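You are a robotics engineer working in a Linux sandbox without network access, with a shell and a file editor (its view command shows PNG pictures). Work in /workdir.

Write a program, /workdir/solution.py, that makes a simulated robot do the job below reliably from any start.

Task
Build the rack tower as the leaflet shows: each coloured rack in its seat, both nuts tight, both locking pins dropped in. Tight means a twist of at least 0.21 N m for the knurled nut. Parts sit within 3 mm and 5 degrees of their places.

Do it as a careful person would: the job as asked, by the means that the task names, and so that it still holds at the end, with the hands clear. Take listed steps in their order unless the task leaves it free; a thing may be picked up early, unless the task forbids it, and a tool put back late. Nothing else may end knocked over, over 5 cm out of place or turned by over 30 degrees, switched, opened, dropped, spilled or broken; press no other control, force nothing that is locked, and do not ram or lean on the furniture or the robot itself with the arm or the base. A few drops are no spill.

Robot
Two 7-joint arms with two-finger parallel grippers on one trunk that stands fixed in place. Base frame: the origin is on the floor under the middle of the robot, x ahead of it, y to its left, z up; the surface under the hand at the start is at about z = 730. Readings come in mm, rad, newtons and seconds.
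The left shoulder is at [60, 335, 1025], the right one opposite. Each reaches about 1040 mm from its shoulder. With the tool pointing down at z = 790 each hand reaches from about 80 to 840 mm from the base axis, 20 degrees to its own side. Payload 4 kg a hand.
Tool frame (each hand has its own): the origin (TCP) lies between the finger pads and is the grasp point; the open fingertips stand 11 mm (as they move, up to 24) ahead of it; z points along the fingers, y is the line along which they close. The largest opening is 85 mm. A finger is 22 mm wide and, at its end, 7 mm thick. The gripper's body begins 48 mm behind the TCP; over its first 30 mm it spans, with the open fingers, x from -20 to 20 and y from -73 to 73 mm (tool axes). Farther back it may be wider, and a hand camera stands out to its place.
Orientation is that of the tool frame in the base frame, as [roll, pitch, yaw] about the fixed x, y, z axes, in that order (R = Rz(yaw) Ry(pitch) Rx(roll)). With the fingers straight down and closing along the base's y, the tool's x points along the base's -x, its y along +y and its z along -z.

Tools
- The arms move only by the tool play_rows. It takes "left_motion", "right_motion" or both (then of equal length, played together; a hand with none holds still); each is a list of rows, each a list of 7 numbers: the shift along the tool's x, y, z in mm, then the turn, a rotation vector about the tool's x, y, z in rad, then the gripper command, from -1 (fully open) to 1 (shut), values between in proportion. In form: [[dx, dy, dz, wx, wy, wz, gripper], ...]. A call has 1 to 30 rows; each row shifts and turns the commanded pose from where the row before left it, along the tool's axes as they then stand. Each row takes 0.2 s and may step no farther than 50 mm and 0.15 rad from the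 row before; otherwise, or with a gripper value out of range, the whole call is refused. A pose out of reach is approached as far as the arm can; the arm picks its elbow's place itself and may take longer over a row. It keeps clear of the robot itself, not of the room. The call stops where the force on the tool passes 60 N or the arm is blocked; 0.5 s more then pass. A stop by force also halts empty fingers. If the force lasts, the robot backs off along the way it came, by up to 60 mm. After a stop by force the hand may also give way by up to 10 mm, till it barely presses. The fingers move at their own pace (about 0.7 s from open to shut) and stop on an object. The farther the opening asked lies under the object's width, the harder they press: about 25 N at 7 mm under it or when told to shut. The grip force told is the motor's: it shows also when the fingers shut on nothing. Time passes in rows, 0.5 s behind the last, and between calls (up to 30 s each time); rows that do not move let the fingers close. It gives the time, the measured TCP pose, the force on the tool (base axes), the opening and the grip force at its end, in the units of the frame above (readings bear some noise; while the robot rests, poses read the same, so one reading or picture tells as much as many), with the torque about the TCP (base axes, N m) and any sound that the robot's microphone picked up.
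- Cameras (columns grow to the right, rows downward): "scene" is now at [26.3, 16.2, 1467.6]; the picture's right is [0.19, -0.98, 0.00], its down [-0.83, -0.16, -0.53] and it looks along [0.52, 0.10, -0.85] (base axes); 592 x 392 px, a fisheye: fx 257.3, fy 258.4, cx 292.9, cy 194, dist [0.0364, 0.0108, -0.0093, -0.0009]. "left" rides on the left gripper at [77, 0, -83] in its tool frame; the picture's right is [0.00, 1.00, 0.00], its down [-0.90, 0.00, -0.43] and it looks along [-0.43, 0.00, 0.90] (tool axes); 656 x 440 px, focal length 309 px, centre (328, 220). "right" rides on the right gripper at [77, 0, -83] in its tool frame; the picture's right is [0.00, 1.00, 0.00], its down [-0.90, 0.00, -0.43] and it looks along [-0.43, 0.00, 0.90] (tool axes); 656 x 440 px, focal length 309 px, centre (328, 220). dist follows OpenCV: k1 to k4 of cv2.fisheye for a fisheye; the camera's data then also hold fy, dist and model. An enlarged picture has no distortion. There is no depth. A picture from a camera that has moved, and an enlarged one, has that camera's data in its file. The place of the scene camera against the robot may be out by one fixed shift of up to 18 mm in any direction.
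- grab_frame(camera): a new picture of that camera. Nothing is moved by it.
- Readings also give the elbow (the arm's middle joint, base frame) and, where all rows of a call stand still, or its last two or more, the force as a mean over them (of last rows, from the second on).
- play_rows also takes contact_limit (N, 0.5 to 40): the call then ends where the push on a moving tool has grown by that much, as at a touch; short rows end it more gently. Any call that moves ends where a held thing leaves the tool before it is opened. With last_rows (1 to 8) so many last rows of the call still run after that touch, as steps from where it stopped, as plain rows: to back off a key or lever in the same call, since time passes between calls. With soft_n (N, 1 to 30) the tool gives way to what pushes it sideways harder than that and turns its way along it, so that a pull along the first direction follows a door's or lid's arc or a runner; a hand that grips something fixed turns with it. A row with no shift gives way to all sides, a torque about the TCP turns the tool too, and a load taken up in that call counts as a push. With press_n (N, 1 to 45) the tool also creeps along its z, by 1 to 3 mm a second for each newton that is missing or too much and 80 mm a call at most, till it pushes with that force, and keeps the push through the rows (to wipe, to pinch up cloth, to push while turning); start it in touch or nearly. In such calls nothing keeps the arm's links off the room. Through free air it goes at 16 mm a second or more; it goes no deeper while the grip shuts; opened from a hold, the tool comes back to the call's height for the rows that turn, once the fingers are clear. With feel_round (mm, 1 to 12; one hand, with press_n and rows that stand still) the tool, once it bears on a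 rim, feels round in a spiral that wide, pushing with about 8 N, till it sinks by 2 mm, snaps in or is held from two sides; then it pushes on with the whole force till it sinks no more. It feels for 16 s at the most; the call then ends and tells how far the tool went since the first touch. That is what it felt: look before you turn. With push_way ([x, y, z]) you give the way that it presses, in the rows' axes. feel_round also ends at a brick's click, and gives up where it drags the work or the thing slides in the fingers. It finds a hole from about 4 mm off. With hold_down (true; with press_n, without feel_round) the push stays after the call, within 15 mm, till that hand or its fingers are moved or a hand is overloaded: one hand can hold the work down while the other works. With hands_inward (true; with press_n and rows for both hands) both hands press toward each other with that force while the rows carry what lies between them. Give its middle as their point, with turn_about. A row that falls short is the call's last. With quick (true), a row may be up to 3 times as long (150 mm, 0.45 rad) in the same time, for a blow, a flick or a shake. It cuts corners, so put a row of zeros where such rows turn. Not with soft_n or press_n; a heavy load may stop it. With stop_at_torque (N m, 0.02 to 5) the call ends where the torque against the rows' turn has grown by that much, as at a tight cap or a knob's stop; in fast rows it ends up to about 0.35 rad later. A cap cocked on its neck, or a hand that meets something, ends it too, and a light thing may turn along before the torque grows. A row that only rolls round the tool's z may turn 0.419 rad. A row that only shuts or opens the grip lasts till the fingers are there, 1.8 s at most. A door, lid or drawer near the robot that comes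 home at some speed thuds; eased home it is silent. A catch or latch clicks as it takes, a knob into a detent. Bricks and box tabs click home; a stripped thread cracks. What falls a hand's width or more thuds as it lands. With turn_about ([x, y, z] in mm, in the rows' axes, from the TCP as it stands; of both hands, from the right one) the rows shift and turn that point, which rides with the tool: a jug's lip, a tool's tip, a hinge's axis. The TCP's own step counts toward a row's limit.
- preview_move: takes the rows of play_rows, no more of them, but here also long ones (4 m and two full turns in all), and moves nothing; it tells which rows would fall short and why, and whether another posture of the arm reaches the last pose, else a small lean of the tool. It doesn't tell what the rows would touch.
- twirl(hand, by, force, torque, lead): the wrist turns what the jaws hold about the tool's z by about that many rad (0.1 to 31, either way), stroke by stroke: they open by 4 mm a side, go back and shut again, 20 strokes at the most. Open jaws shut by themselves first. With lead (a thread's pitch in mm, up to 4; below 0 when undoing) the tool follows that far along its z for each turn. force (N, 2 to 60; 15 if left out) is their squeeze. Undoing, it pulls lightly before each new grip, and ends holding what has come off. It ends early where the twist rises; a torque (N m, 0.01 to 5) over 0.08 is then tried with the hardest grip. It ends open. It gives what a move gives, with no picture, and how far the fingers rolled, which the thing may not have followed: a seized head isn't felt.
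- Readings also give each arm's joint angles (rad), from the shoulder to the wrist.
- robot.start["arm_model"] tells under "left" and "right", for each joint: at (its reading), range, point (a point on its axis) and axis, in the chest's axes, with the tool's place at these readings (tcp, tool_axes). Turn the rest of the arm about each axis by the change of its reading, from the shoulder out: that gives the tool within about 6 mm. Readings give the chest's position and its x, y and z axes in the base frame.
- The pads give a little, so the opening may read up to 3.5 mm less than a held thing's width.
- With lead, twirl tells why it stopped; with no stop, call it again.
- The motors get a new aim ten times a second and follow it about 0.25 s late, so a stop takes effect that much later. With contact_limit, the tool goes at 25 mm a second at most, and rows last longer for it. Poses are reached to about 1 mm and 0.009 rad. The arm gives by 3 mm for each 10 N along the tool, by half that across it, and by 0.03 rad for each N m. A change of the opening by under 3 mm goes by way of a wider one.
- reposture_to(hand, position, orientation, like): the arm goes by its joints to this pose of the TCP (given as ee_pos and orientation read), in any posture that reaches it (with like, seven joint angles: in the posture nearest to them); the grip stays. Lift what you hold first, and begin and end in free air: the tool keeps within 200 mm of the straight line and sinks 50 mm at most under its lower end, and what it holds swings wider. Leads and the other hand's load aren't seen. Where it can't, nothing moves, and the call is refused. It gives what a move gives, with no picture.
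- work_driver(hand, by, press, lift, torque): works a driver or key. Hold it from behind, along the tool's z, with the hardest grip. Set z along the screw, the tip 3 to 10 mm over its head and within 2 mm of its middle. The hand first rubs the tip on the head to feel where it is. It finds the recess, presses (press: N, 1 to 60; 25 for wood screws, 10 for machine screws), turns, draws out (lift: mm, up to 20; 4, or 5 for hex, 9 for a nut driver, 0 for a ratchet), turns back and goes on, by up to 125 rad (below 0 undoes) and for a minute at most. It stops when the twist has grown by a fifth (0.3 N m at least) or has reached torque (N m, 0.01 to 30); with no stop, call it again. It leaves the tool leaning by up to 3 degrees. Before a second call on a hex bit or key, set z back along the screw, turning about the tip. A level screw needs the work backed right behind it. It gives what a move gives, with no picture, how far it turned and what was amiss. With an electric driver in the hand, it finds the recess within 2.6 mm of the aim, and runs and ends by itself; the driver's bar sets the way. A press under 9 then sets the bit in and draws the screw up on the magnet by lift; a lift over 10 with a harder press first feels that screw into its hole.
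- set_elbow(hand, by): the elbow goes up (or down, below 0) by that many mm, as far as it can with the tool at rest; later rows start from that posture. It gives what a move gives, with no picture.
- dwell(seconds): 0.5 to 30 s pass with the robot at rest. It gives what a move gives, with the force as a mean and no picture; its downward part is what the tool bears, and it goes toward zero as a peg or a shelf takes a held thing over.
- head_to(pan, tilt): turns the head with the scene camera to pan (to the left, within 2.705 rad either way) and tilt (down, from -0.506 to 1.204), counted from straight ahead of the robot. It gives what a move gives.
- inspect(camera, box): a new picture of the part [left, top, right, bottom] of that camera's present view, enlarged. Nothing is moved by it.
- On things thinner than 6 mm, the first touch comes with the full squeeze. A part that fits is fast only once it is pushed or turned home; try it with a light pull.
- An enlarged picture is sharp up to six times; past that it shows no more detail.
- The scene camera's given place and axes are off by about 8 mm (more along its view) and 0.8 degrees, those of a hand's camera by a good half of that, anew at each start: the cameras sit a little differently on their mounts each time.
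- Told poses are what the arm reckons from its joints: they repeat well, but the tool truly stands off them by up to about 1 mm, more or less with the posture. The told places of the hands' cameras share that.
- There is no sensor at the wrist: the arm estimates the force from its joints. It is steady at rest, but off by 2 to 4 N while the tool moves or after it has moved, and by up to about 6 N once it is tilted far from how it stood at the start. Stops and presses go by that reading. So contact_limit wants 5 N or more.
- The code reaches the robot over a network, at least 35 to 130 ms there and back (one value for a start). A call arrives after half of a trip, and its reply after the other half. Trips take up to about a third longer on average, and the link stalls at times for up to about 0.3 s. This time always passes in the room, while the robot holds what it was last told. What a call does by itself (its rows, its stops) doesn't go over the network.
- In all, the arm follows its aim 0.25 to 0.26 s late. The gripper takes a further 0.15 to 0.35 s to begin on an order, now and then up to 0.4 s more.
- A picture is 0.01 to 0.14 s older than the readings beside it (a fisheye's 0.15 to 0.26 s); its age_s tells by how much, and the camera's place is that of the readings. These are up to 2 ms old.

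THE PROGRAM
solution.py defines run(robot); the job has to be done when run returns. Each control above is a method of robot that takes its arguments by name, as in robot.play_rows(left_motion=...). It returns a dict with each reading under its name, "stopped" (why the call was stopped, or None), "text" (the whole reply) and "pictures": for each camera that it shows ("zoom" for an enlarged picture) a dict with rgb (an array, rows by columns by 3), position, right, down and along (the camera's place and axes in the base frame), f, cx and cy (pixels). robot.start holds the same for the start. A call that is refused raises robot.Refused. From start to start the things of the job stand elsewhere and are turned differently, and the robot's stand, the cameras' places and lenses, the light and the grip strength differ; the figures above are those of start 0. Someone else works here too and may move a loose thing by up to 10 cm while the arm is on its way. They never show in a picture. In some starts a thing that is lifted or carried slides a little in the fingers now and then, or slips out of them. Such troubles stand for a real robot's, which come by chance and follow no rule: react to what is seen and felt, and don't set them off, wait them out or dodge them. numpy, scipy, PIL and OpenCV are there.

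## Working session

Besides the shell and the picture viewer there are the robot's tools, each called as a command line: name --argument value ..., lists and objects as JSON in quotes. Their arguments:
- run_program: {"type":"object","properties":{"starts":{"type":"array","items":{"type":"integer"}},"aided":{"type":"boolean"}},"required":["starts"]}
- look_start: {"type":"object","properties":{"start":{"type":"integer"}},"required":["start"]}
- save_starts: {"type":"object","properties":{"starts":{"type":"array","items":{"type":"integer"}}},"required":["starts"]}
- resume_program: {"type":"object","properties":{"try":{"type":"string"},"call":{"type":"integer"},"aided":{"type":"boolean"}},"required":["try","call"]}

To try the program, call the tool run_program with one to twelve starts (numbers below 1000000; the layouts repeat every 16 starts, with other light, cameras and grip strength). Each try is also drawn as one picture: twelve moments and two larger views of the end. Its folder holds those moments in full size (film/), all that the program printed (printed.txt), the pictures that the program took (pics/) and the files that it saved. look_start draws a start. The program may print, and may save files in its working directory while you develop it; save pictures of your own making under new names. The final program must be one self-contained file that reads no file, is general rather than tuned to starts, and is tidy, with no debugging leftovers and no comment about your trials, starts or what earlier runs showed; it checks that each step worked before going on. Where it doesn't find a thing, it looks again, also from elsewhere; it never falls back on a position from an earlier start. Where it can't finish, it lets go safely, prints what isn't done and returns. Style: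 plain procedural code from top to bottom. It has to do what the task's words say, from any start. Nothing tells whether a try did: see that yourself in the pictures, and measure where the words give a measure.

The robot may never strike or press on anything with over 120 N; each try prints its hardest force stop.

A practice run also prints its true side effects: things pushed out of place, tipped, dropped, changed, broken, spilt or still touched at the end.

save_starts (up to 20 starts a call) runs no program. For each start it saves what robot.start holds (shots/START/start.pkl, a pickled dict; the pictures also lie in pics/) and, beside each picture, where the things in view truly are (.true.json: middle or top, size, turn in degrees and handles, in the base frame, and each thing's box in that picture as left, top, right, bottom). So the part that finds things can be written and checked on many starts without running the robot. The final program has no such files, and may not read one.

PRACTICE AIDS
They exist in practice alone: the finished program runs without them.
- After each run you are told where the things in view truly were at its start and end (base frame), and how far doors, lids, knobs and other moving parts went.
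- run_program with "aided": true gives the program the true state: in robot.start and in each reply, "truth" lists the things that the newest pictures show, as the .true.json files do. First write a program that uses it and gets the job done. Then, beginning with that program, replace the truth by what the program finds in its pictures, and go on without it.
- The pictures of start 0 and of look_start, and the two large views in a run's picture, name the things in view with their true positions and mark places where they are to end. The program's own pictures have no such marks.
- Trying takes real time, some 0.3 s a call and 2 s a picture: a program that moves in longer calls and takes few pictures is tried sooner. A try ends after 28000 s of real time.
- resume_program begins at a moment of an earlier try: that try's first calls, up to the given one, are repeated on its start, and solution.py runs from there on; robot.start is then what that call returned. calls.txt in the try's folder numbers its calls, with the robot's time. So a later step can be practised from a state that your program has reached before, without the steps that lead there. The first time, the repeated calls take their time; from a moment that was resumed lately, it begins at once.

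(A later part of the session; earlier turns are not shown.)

View /tmp/p209.png

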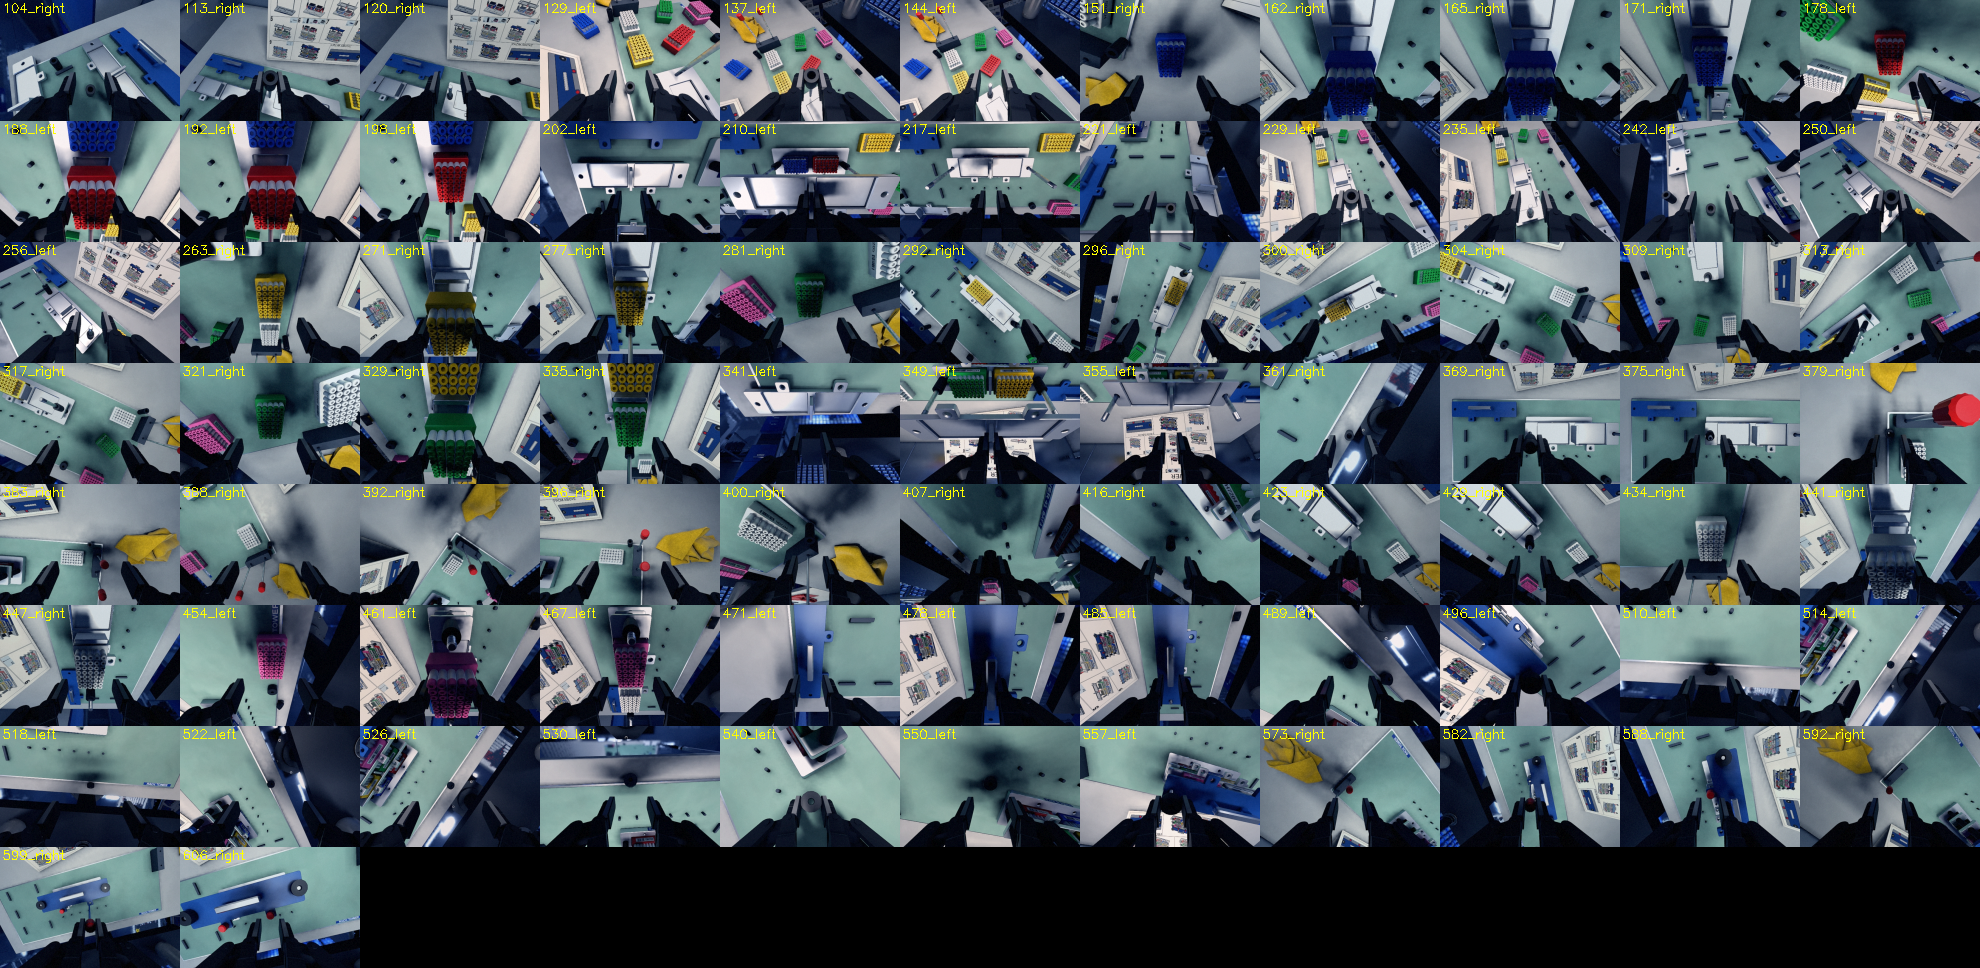

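View /tmp/p206.png

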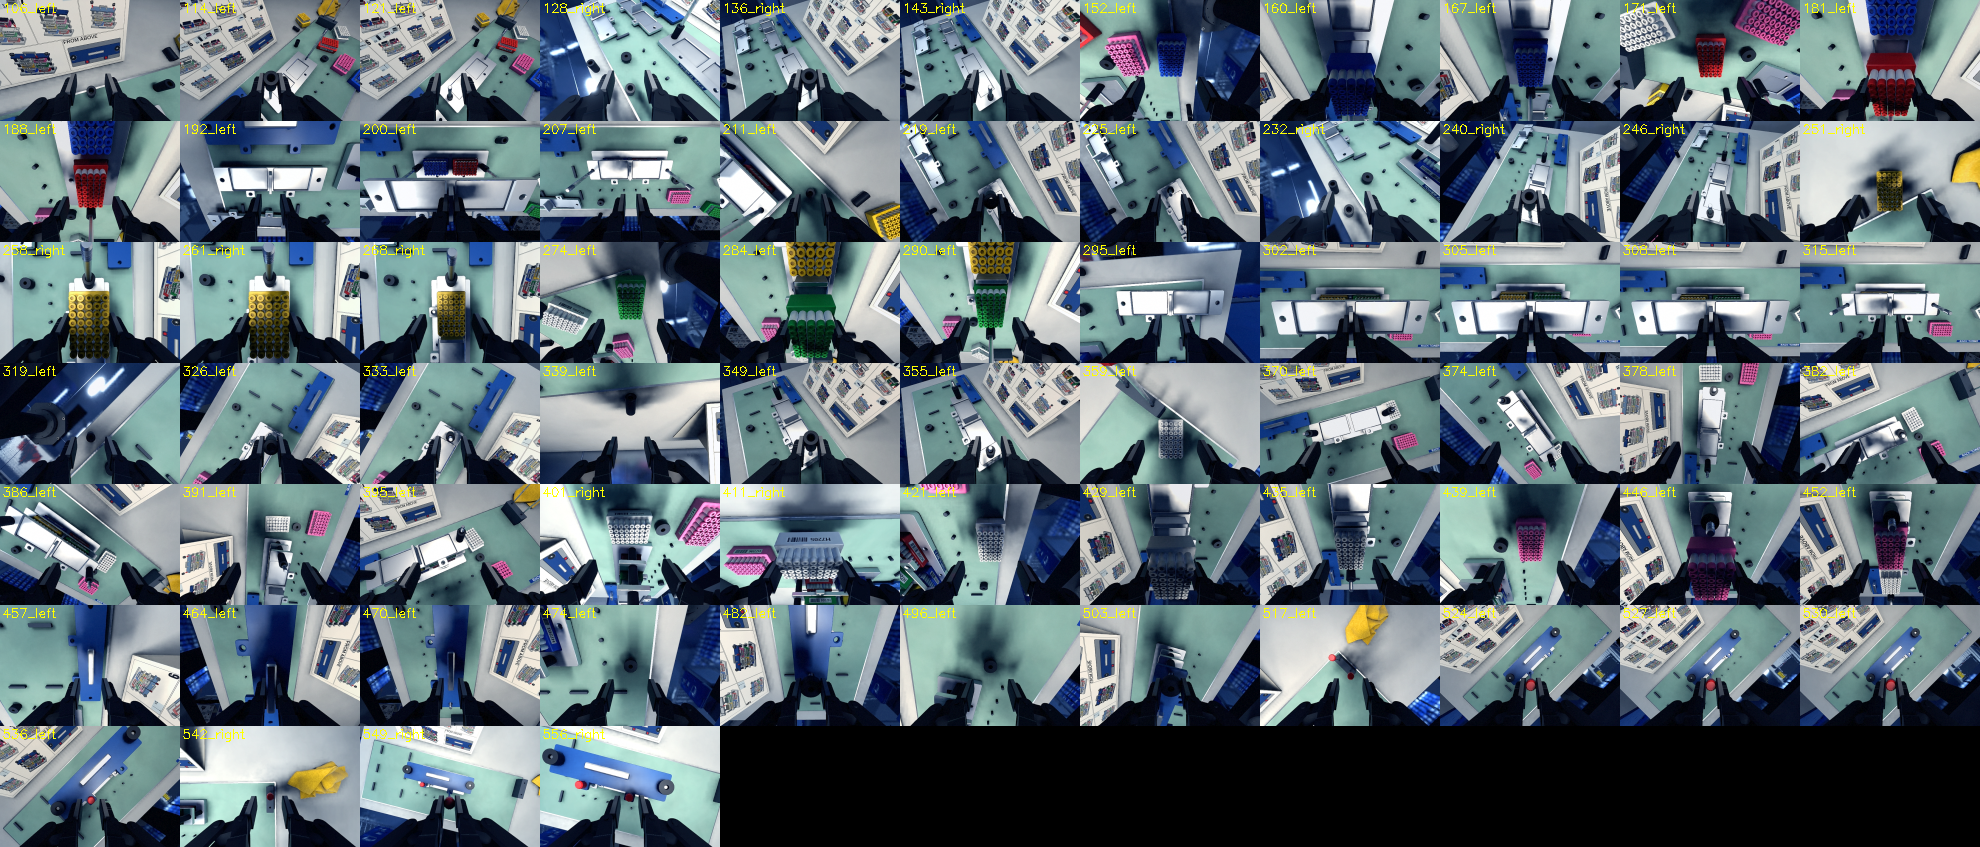

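View /tmp/p208.png

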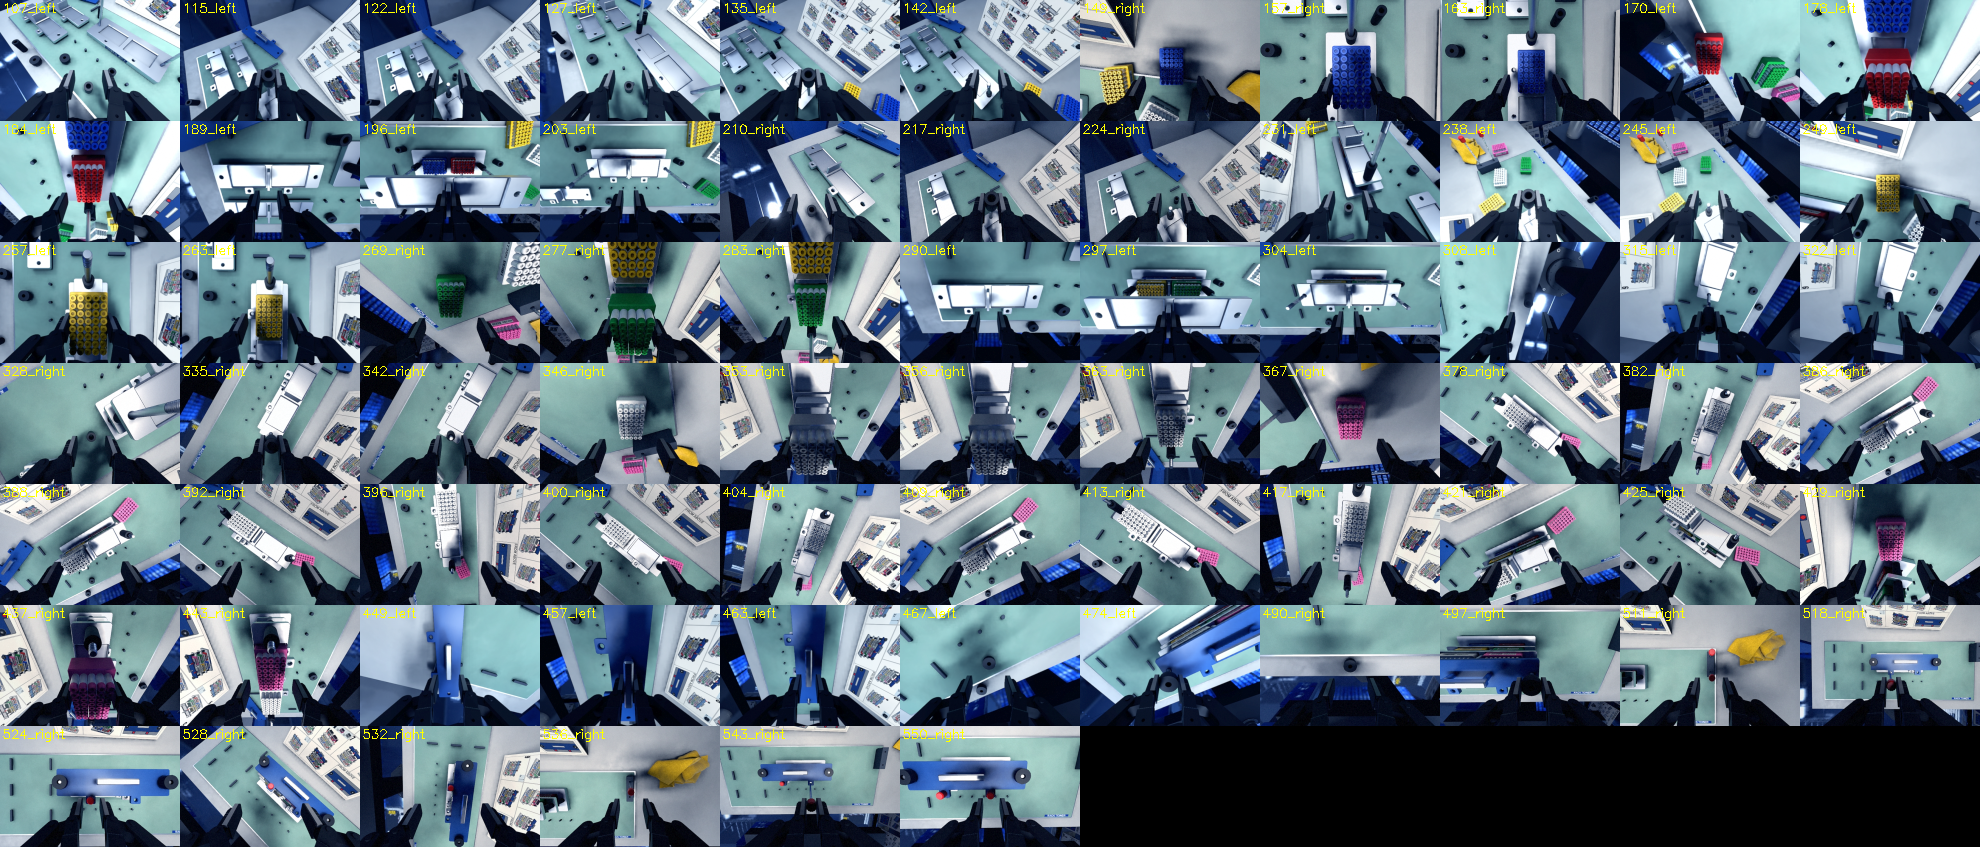

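View /tmp/p212.png

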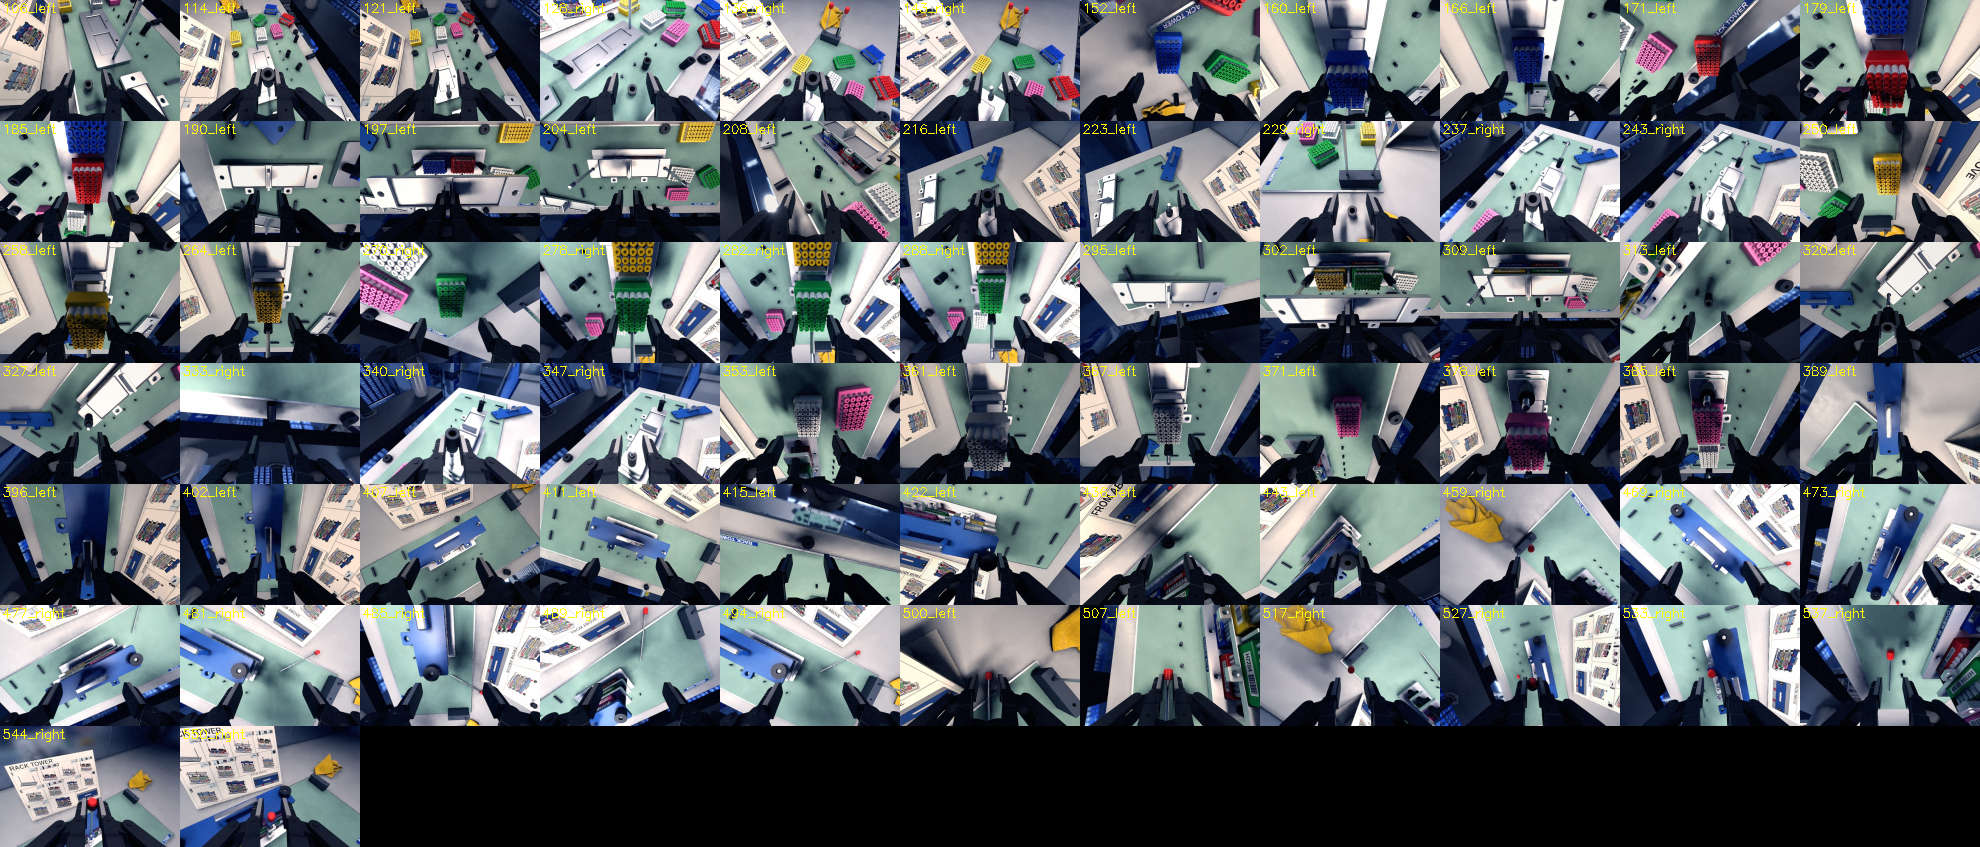

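View /tmp/p213.png

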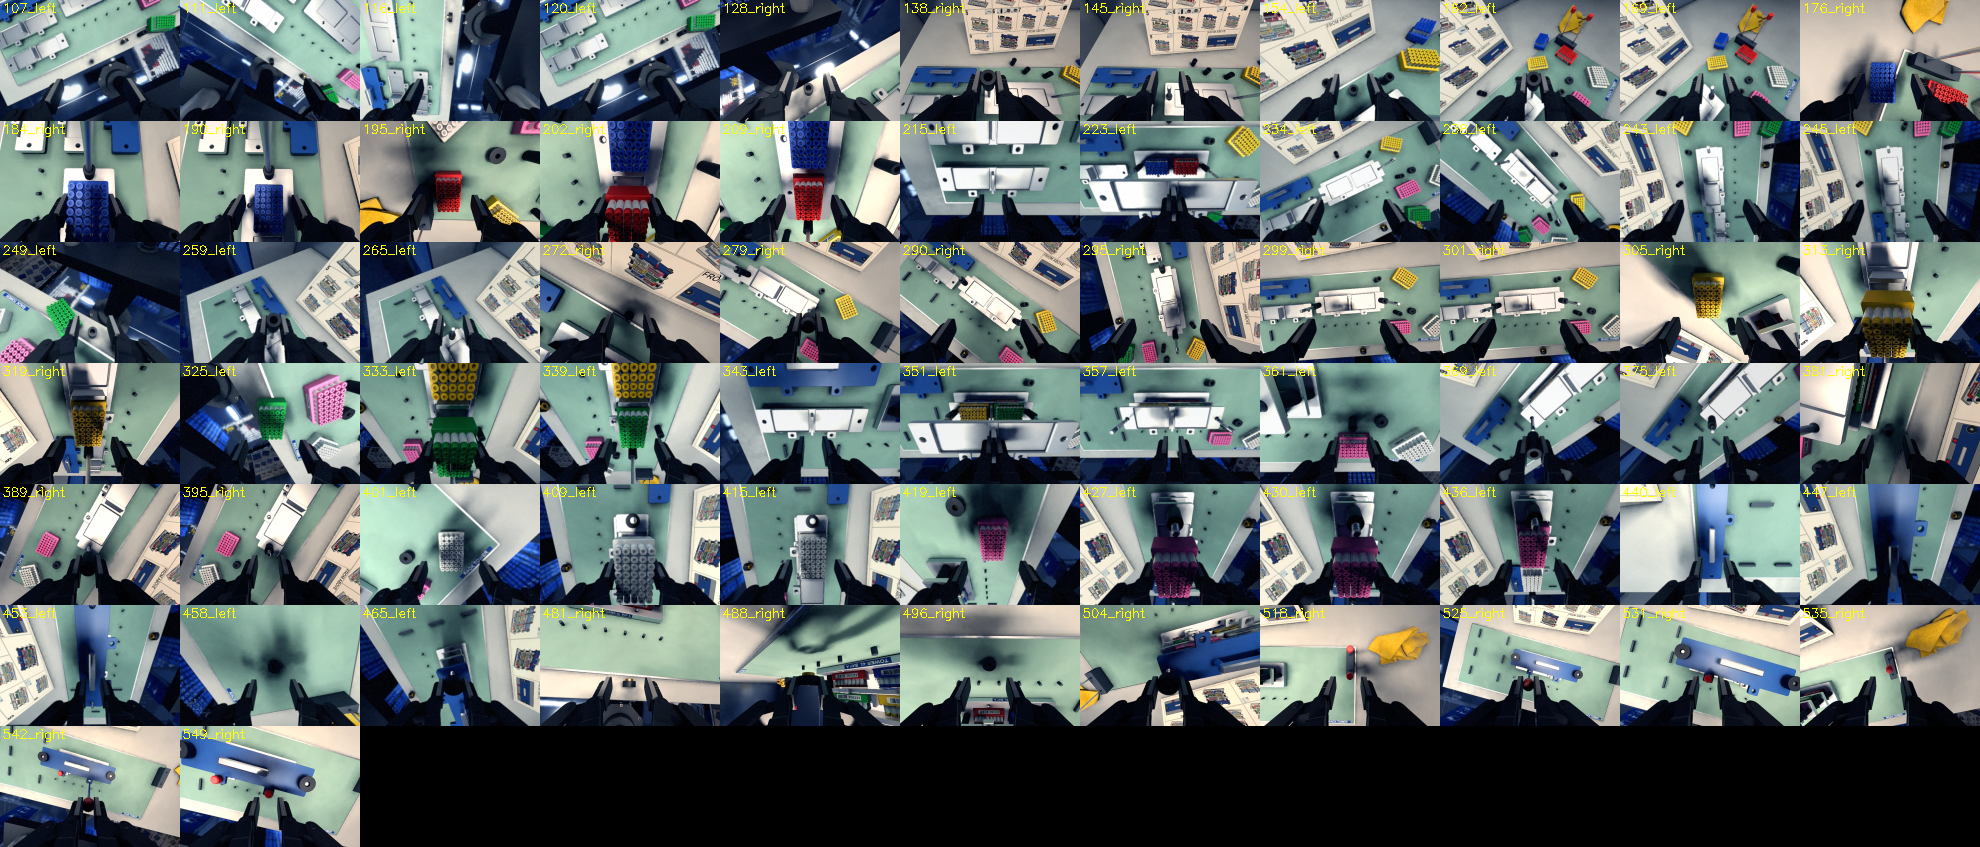

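View /tmp/p207.png

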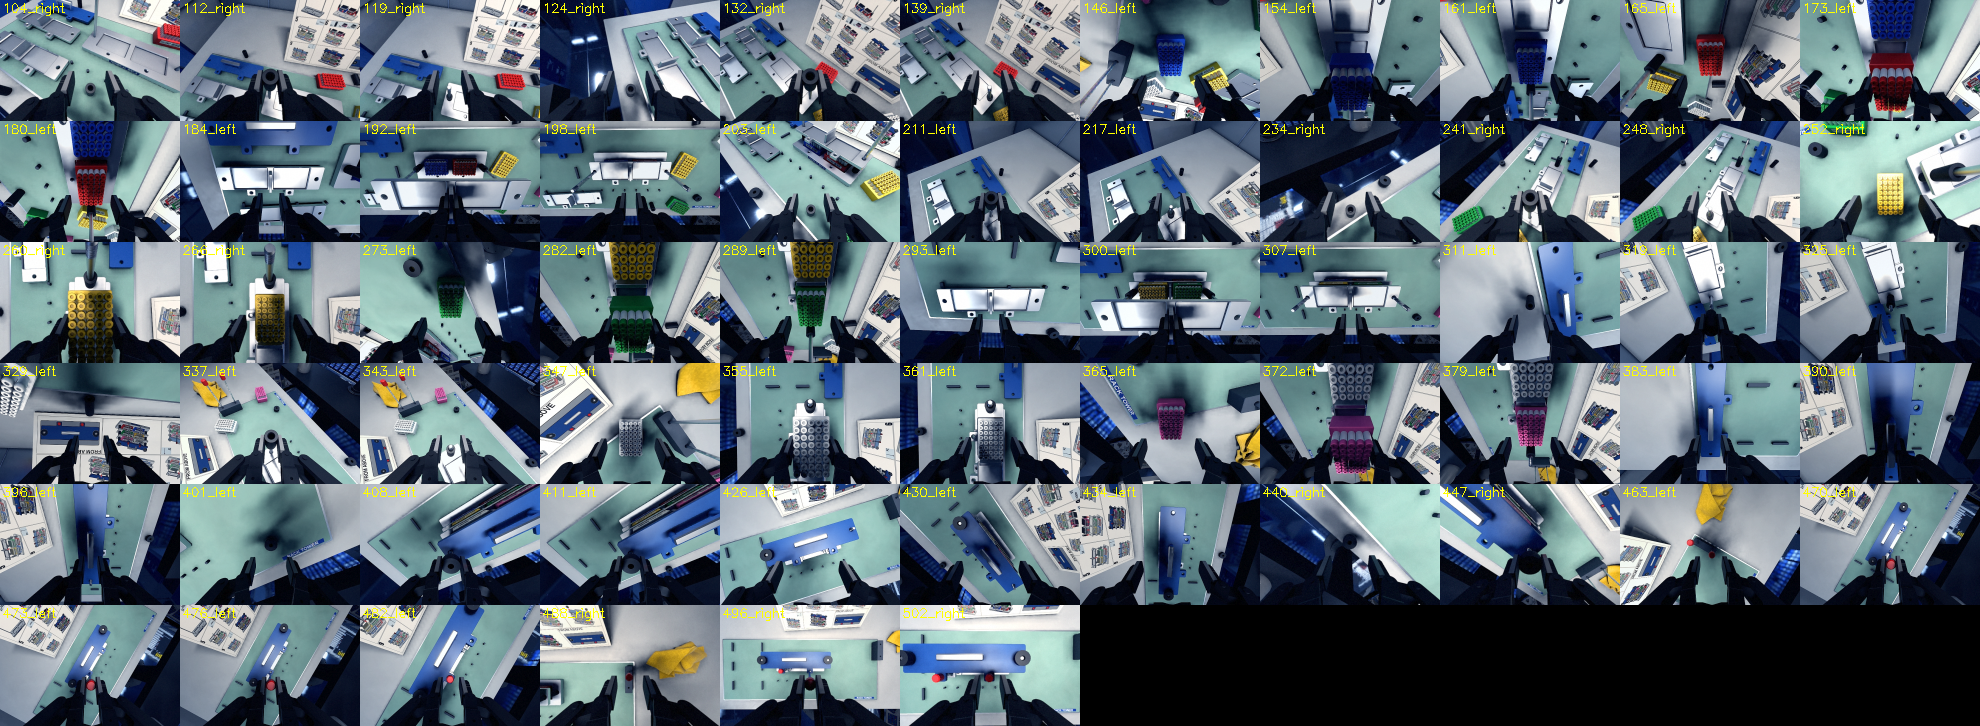

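View /tmp/p210.png

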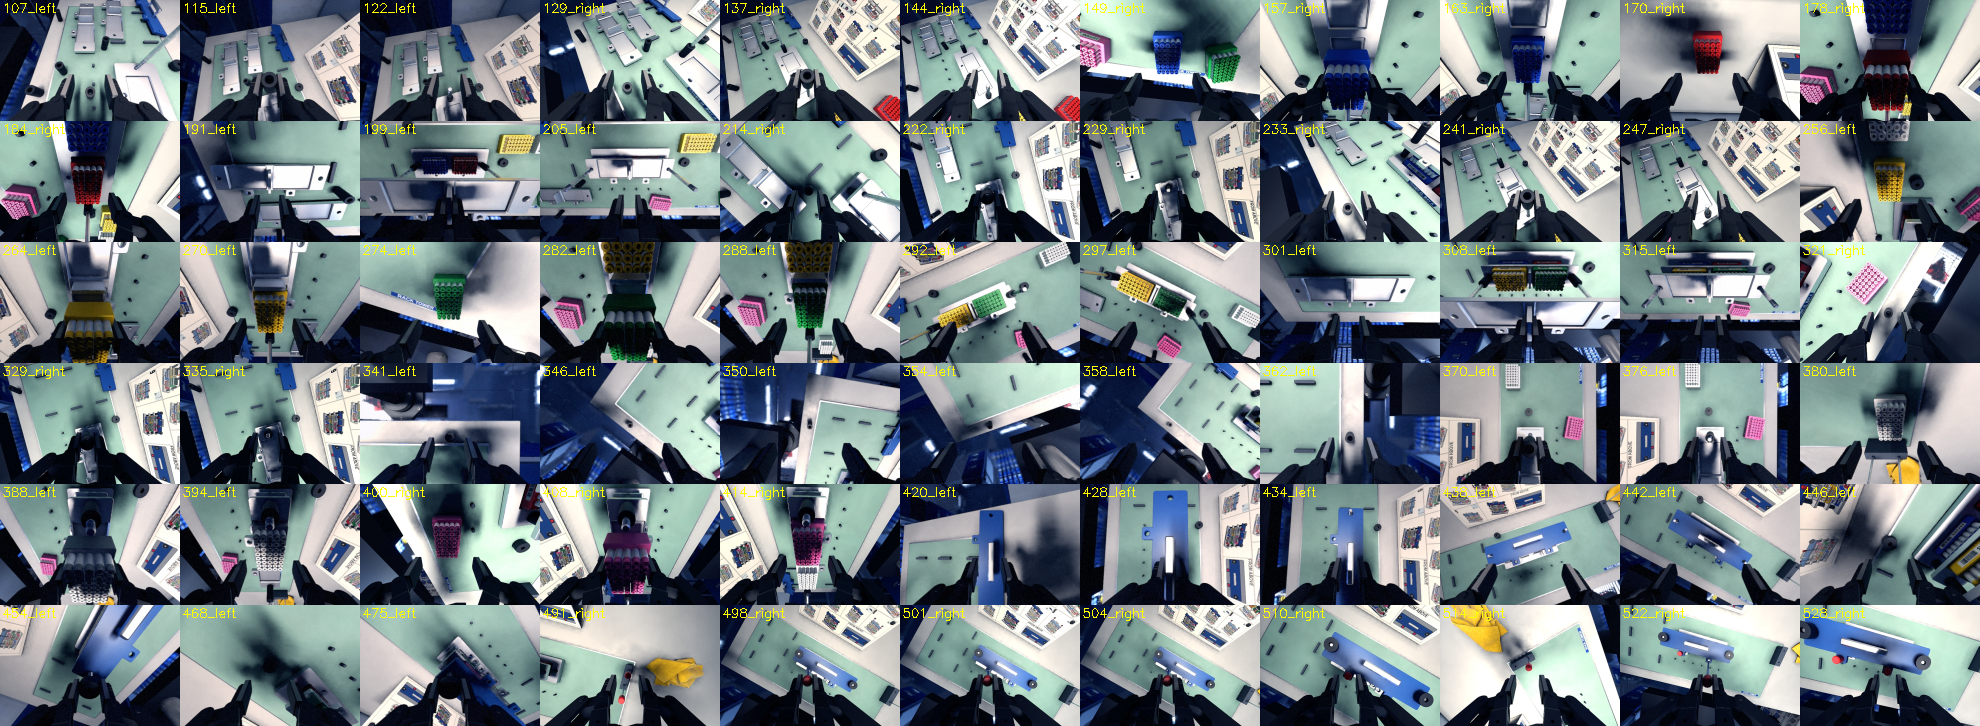

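View /tmp/p211.png

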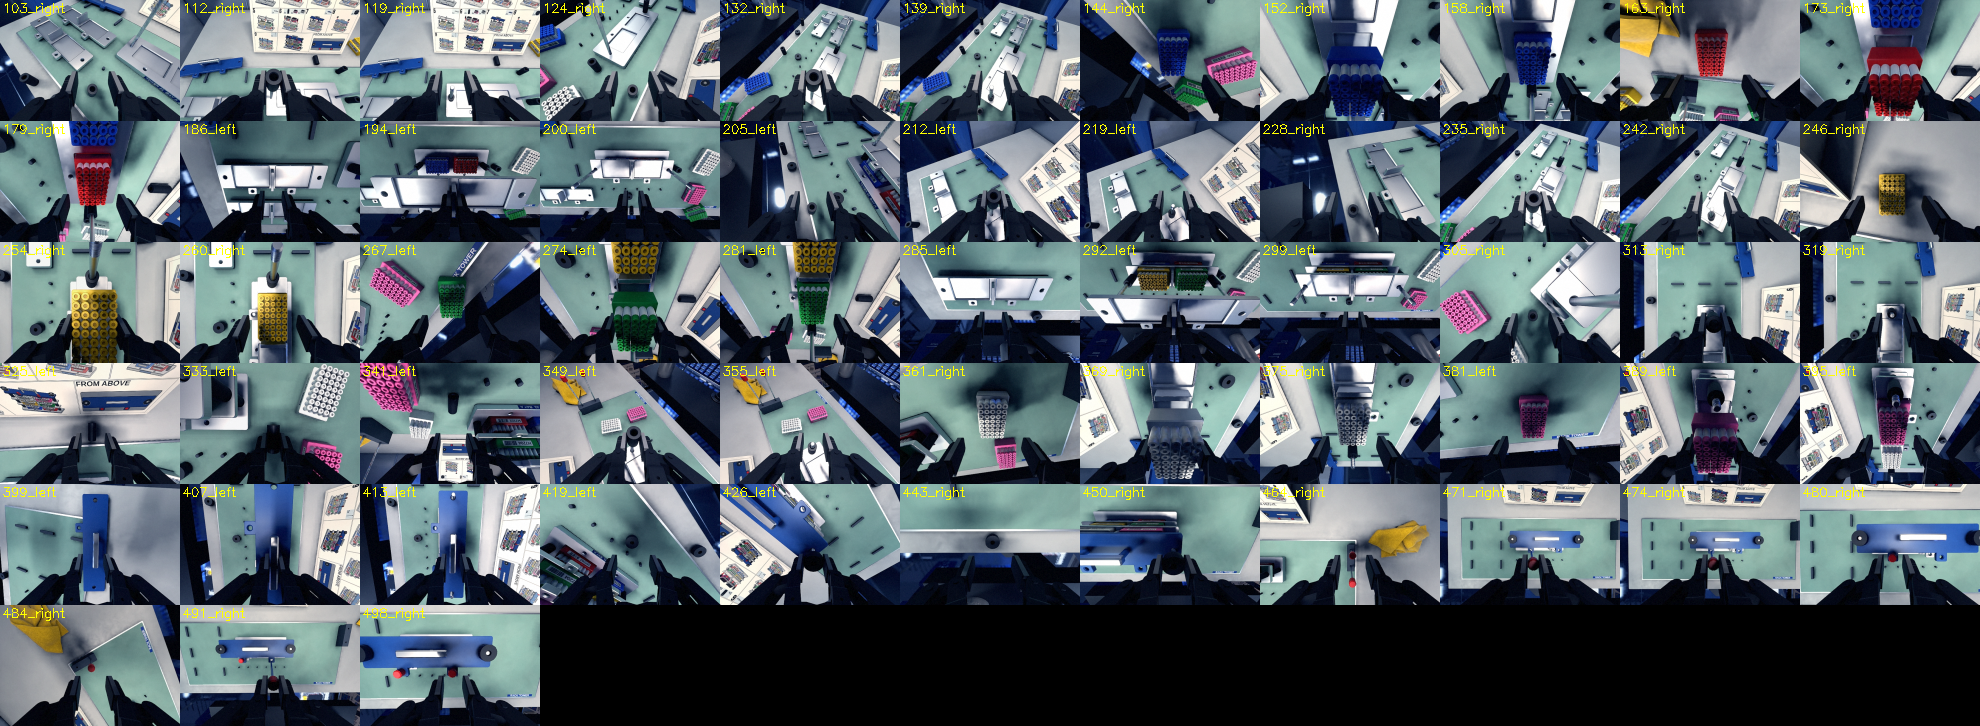

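View /tmp/p214.png

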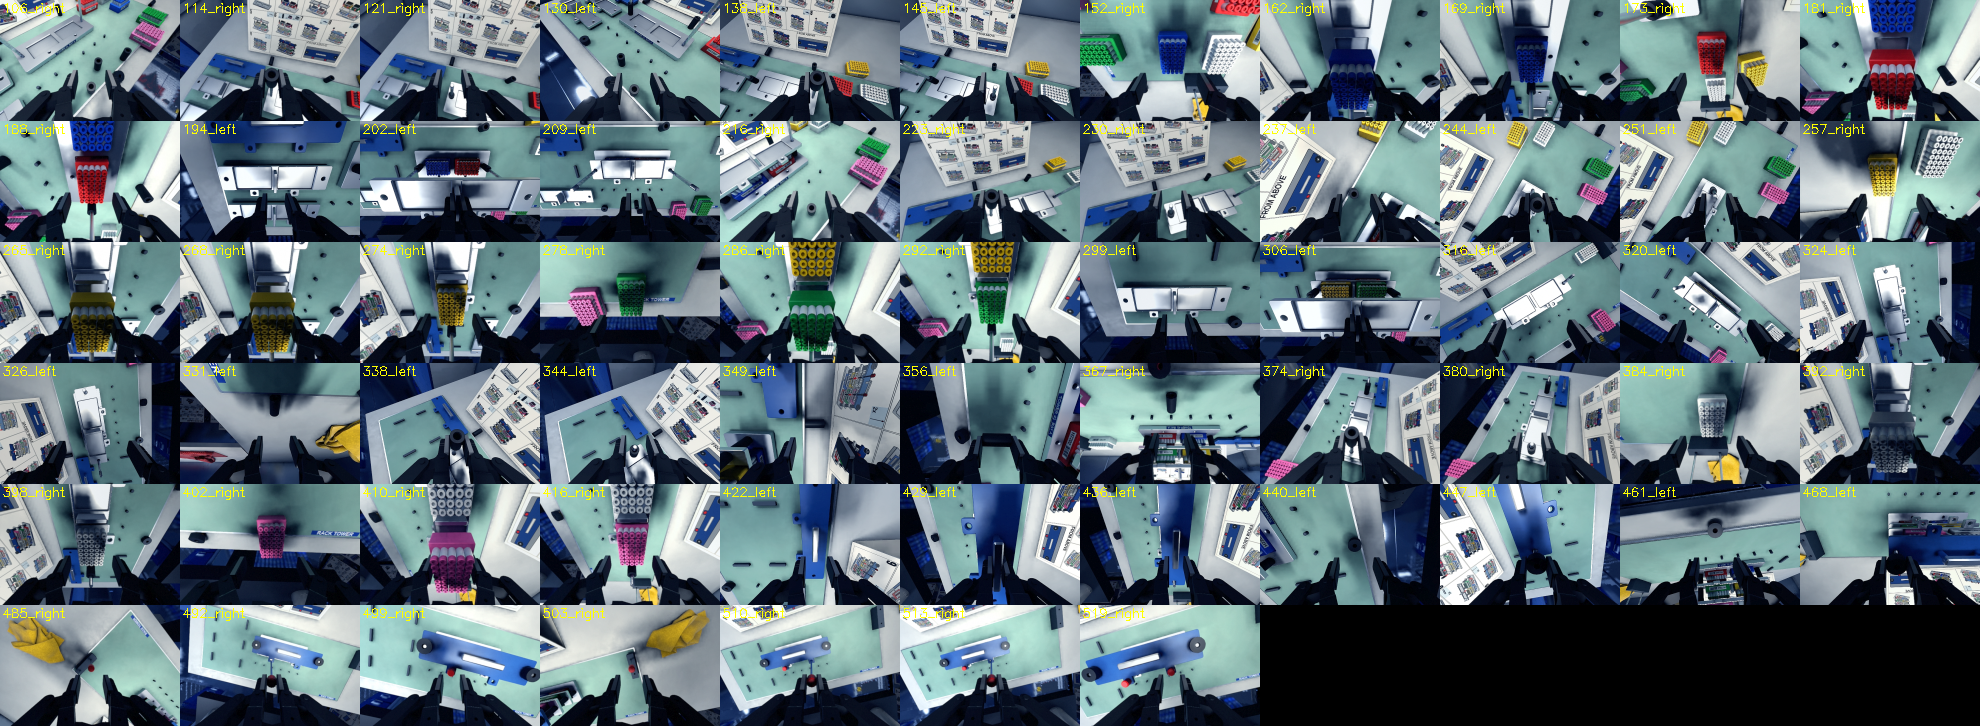

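View /tmp/p215.png

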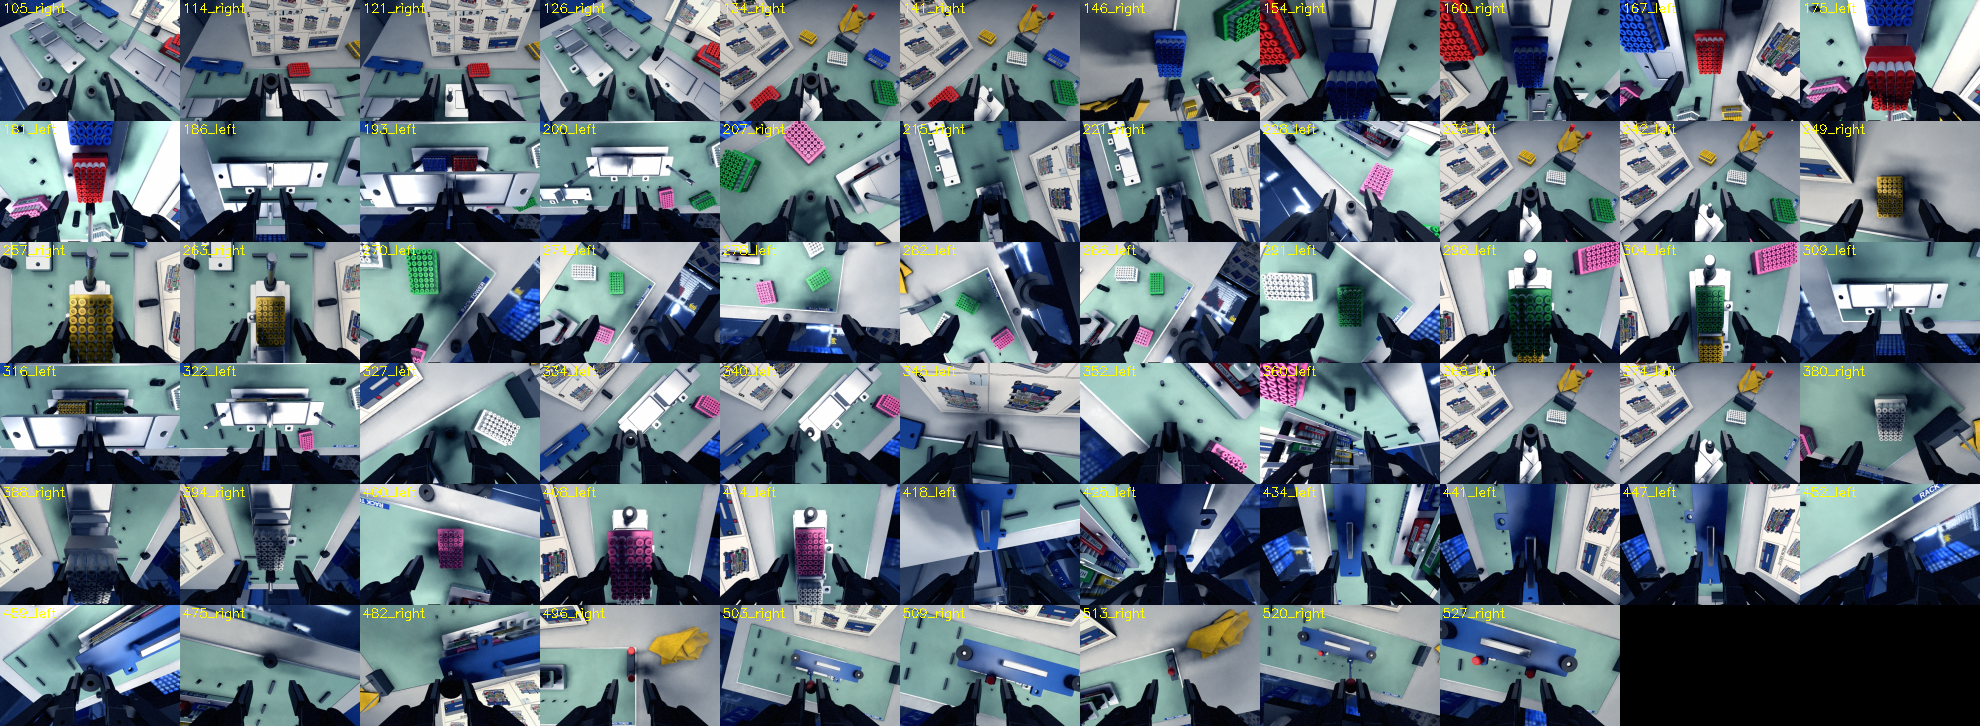

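View /workdir/runs/029_start215/film.png

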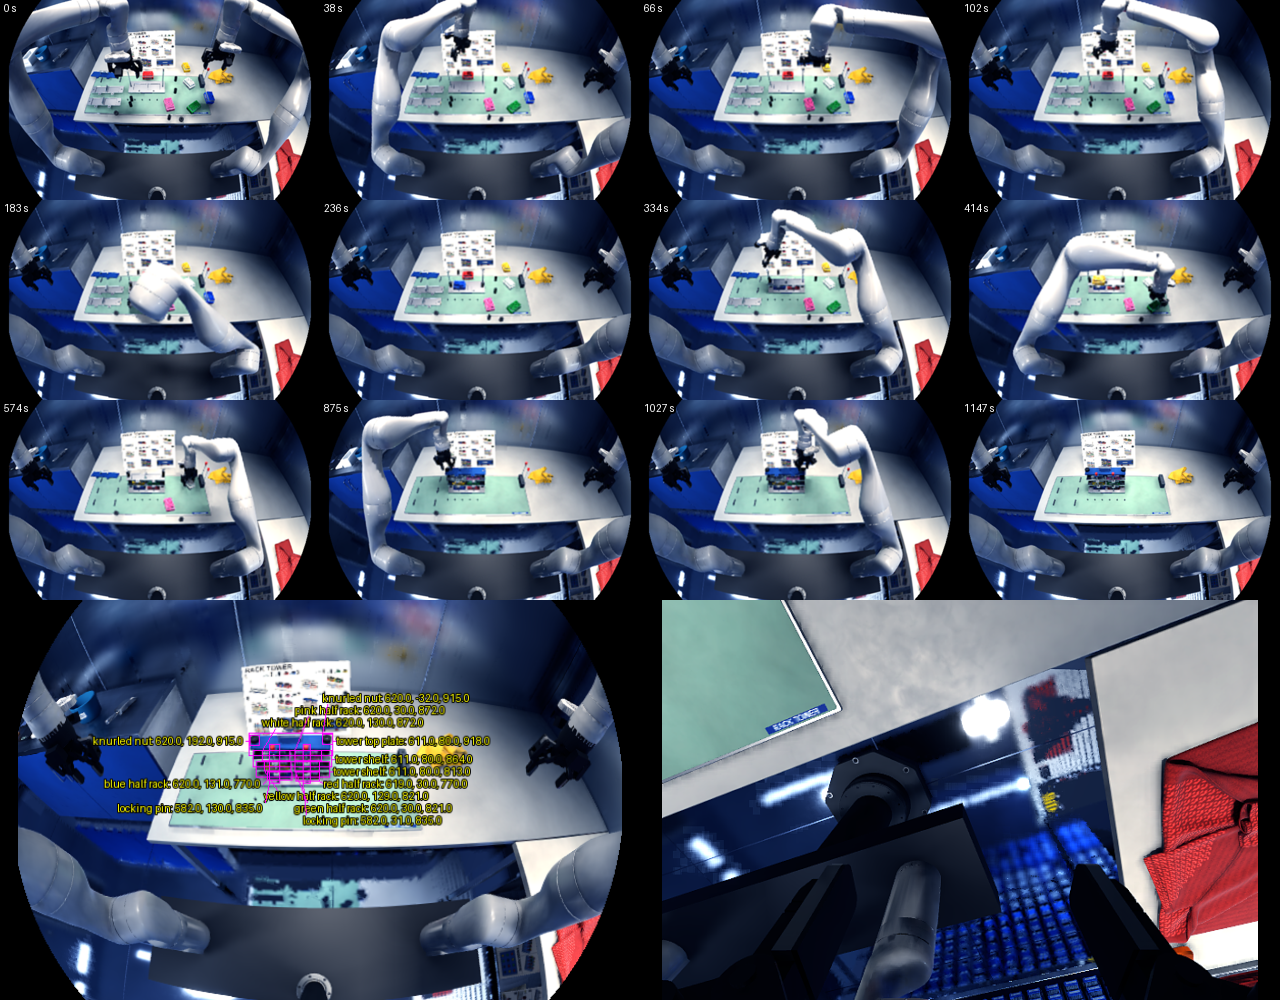

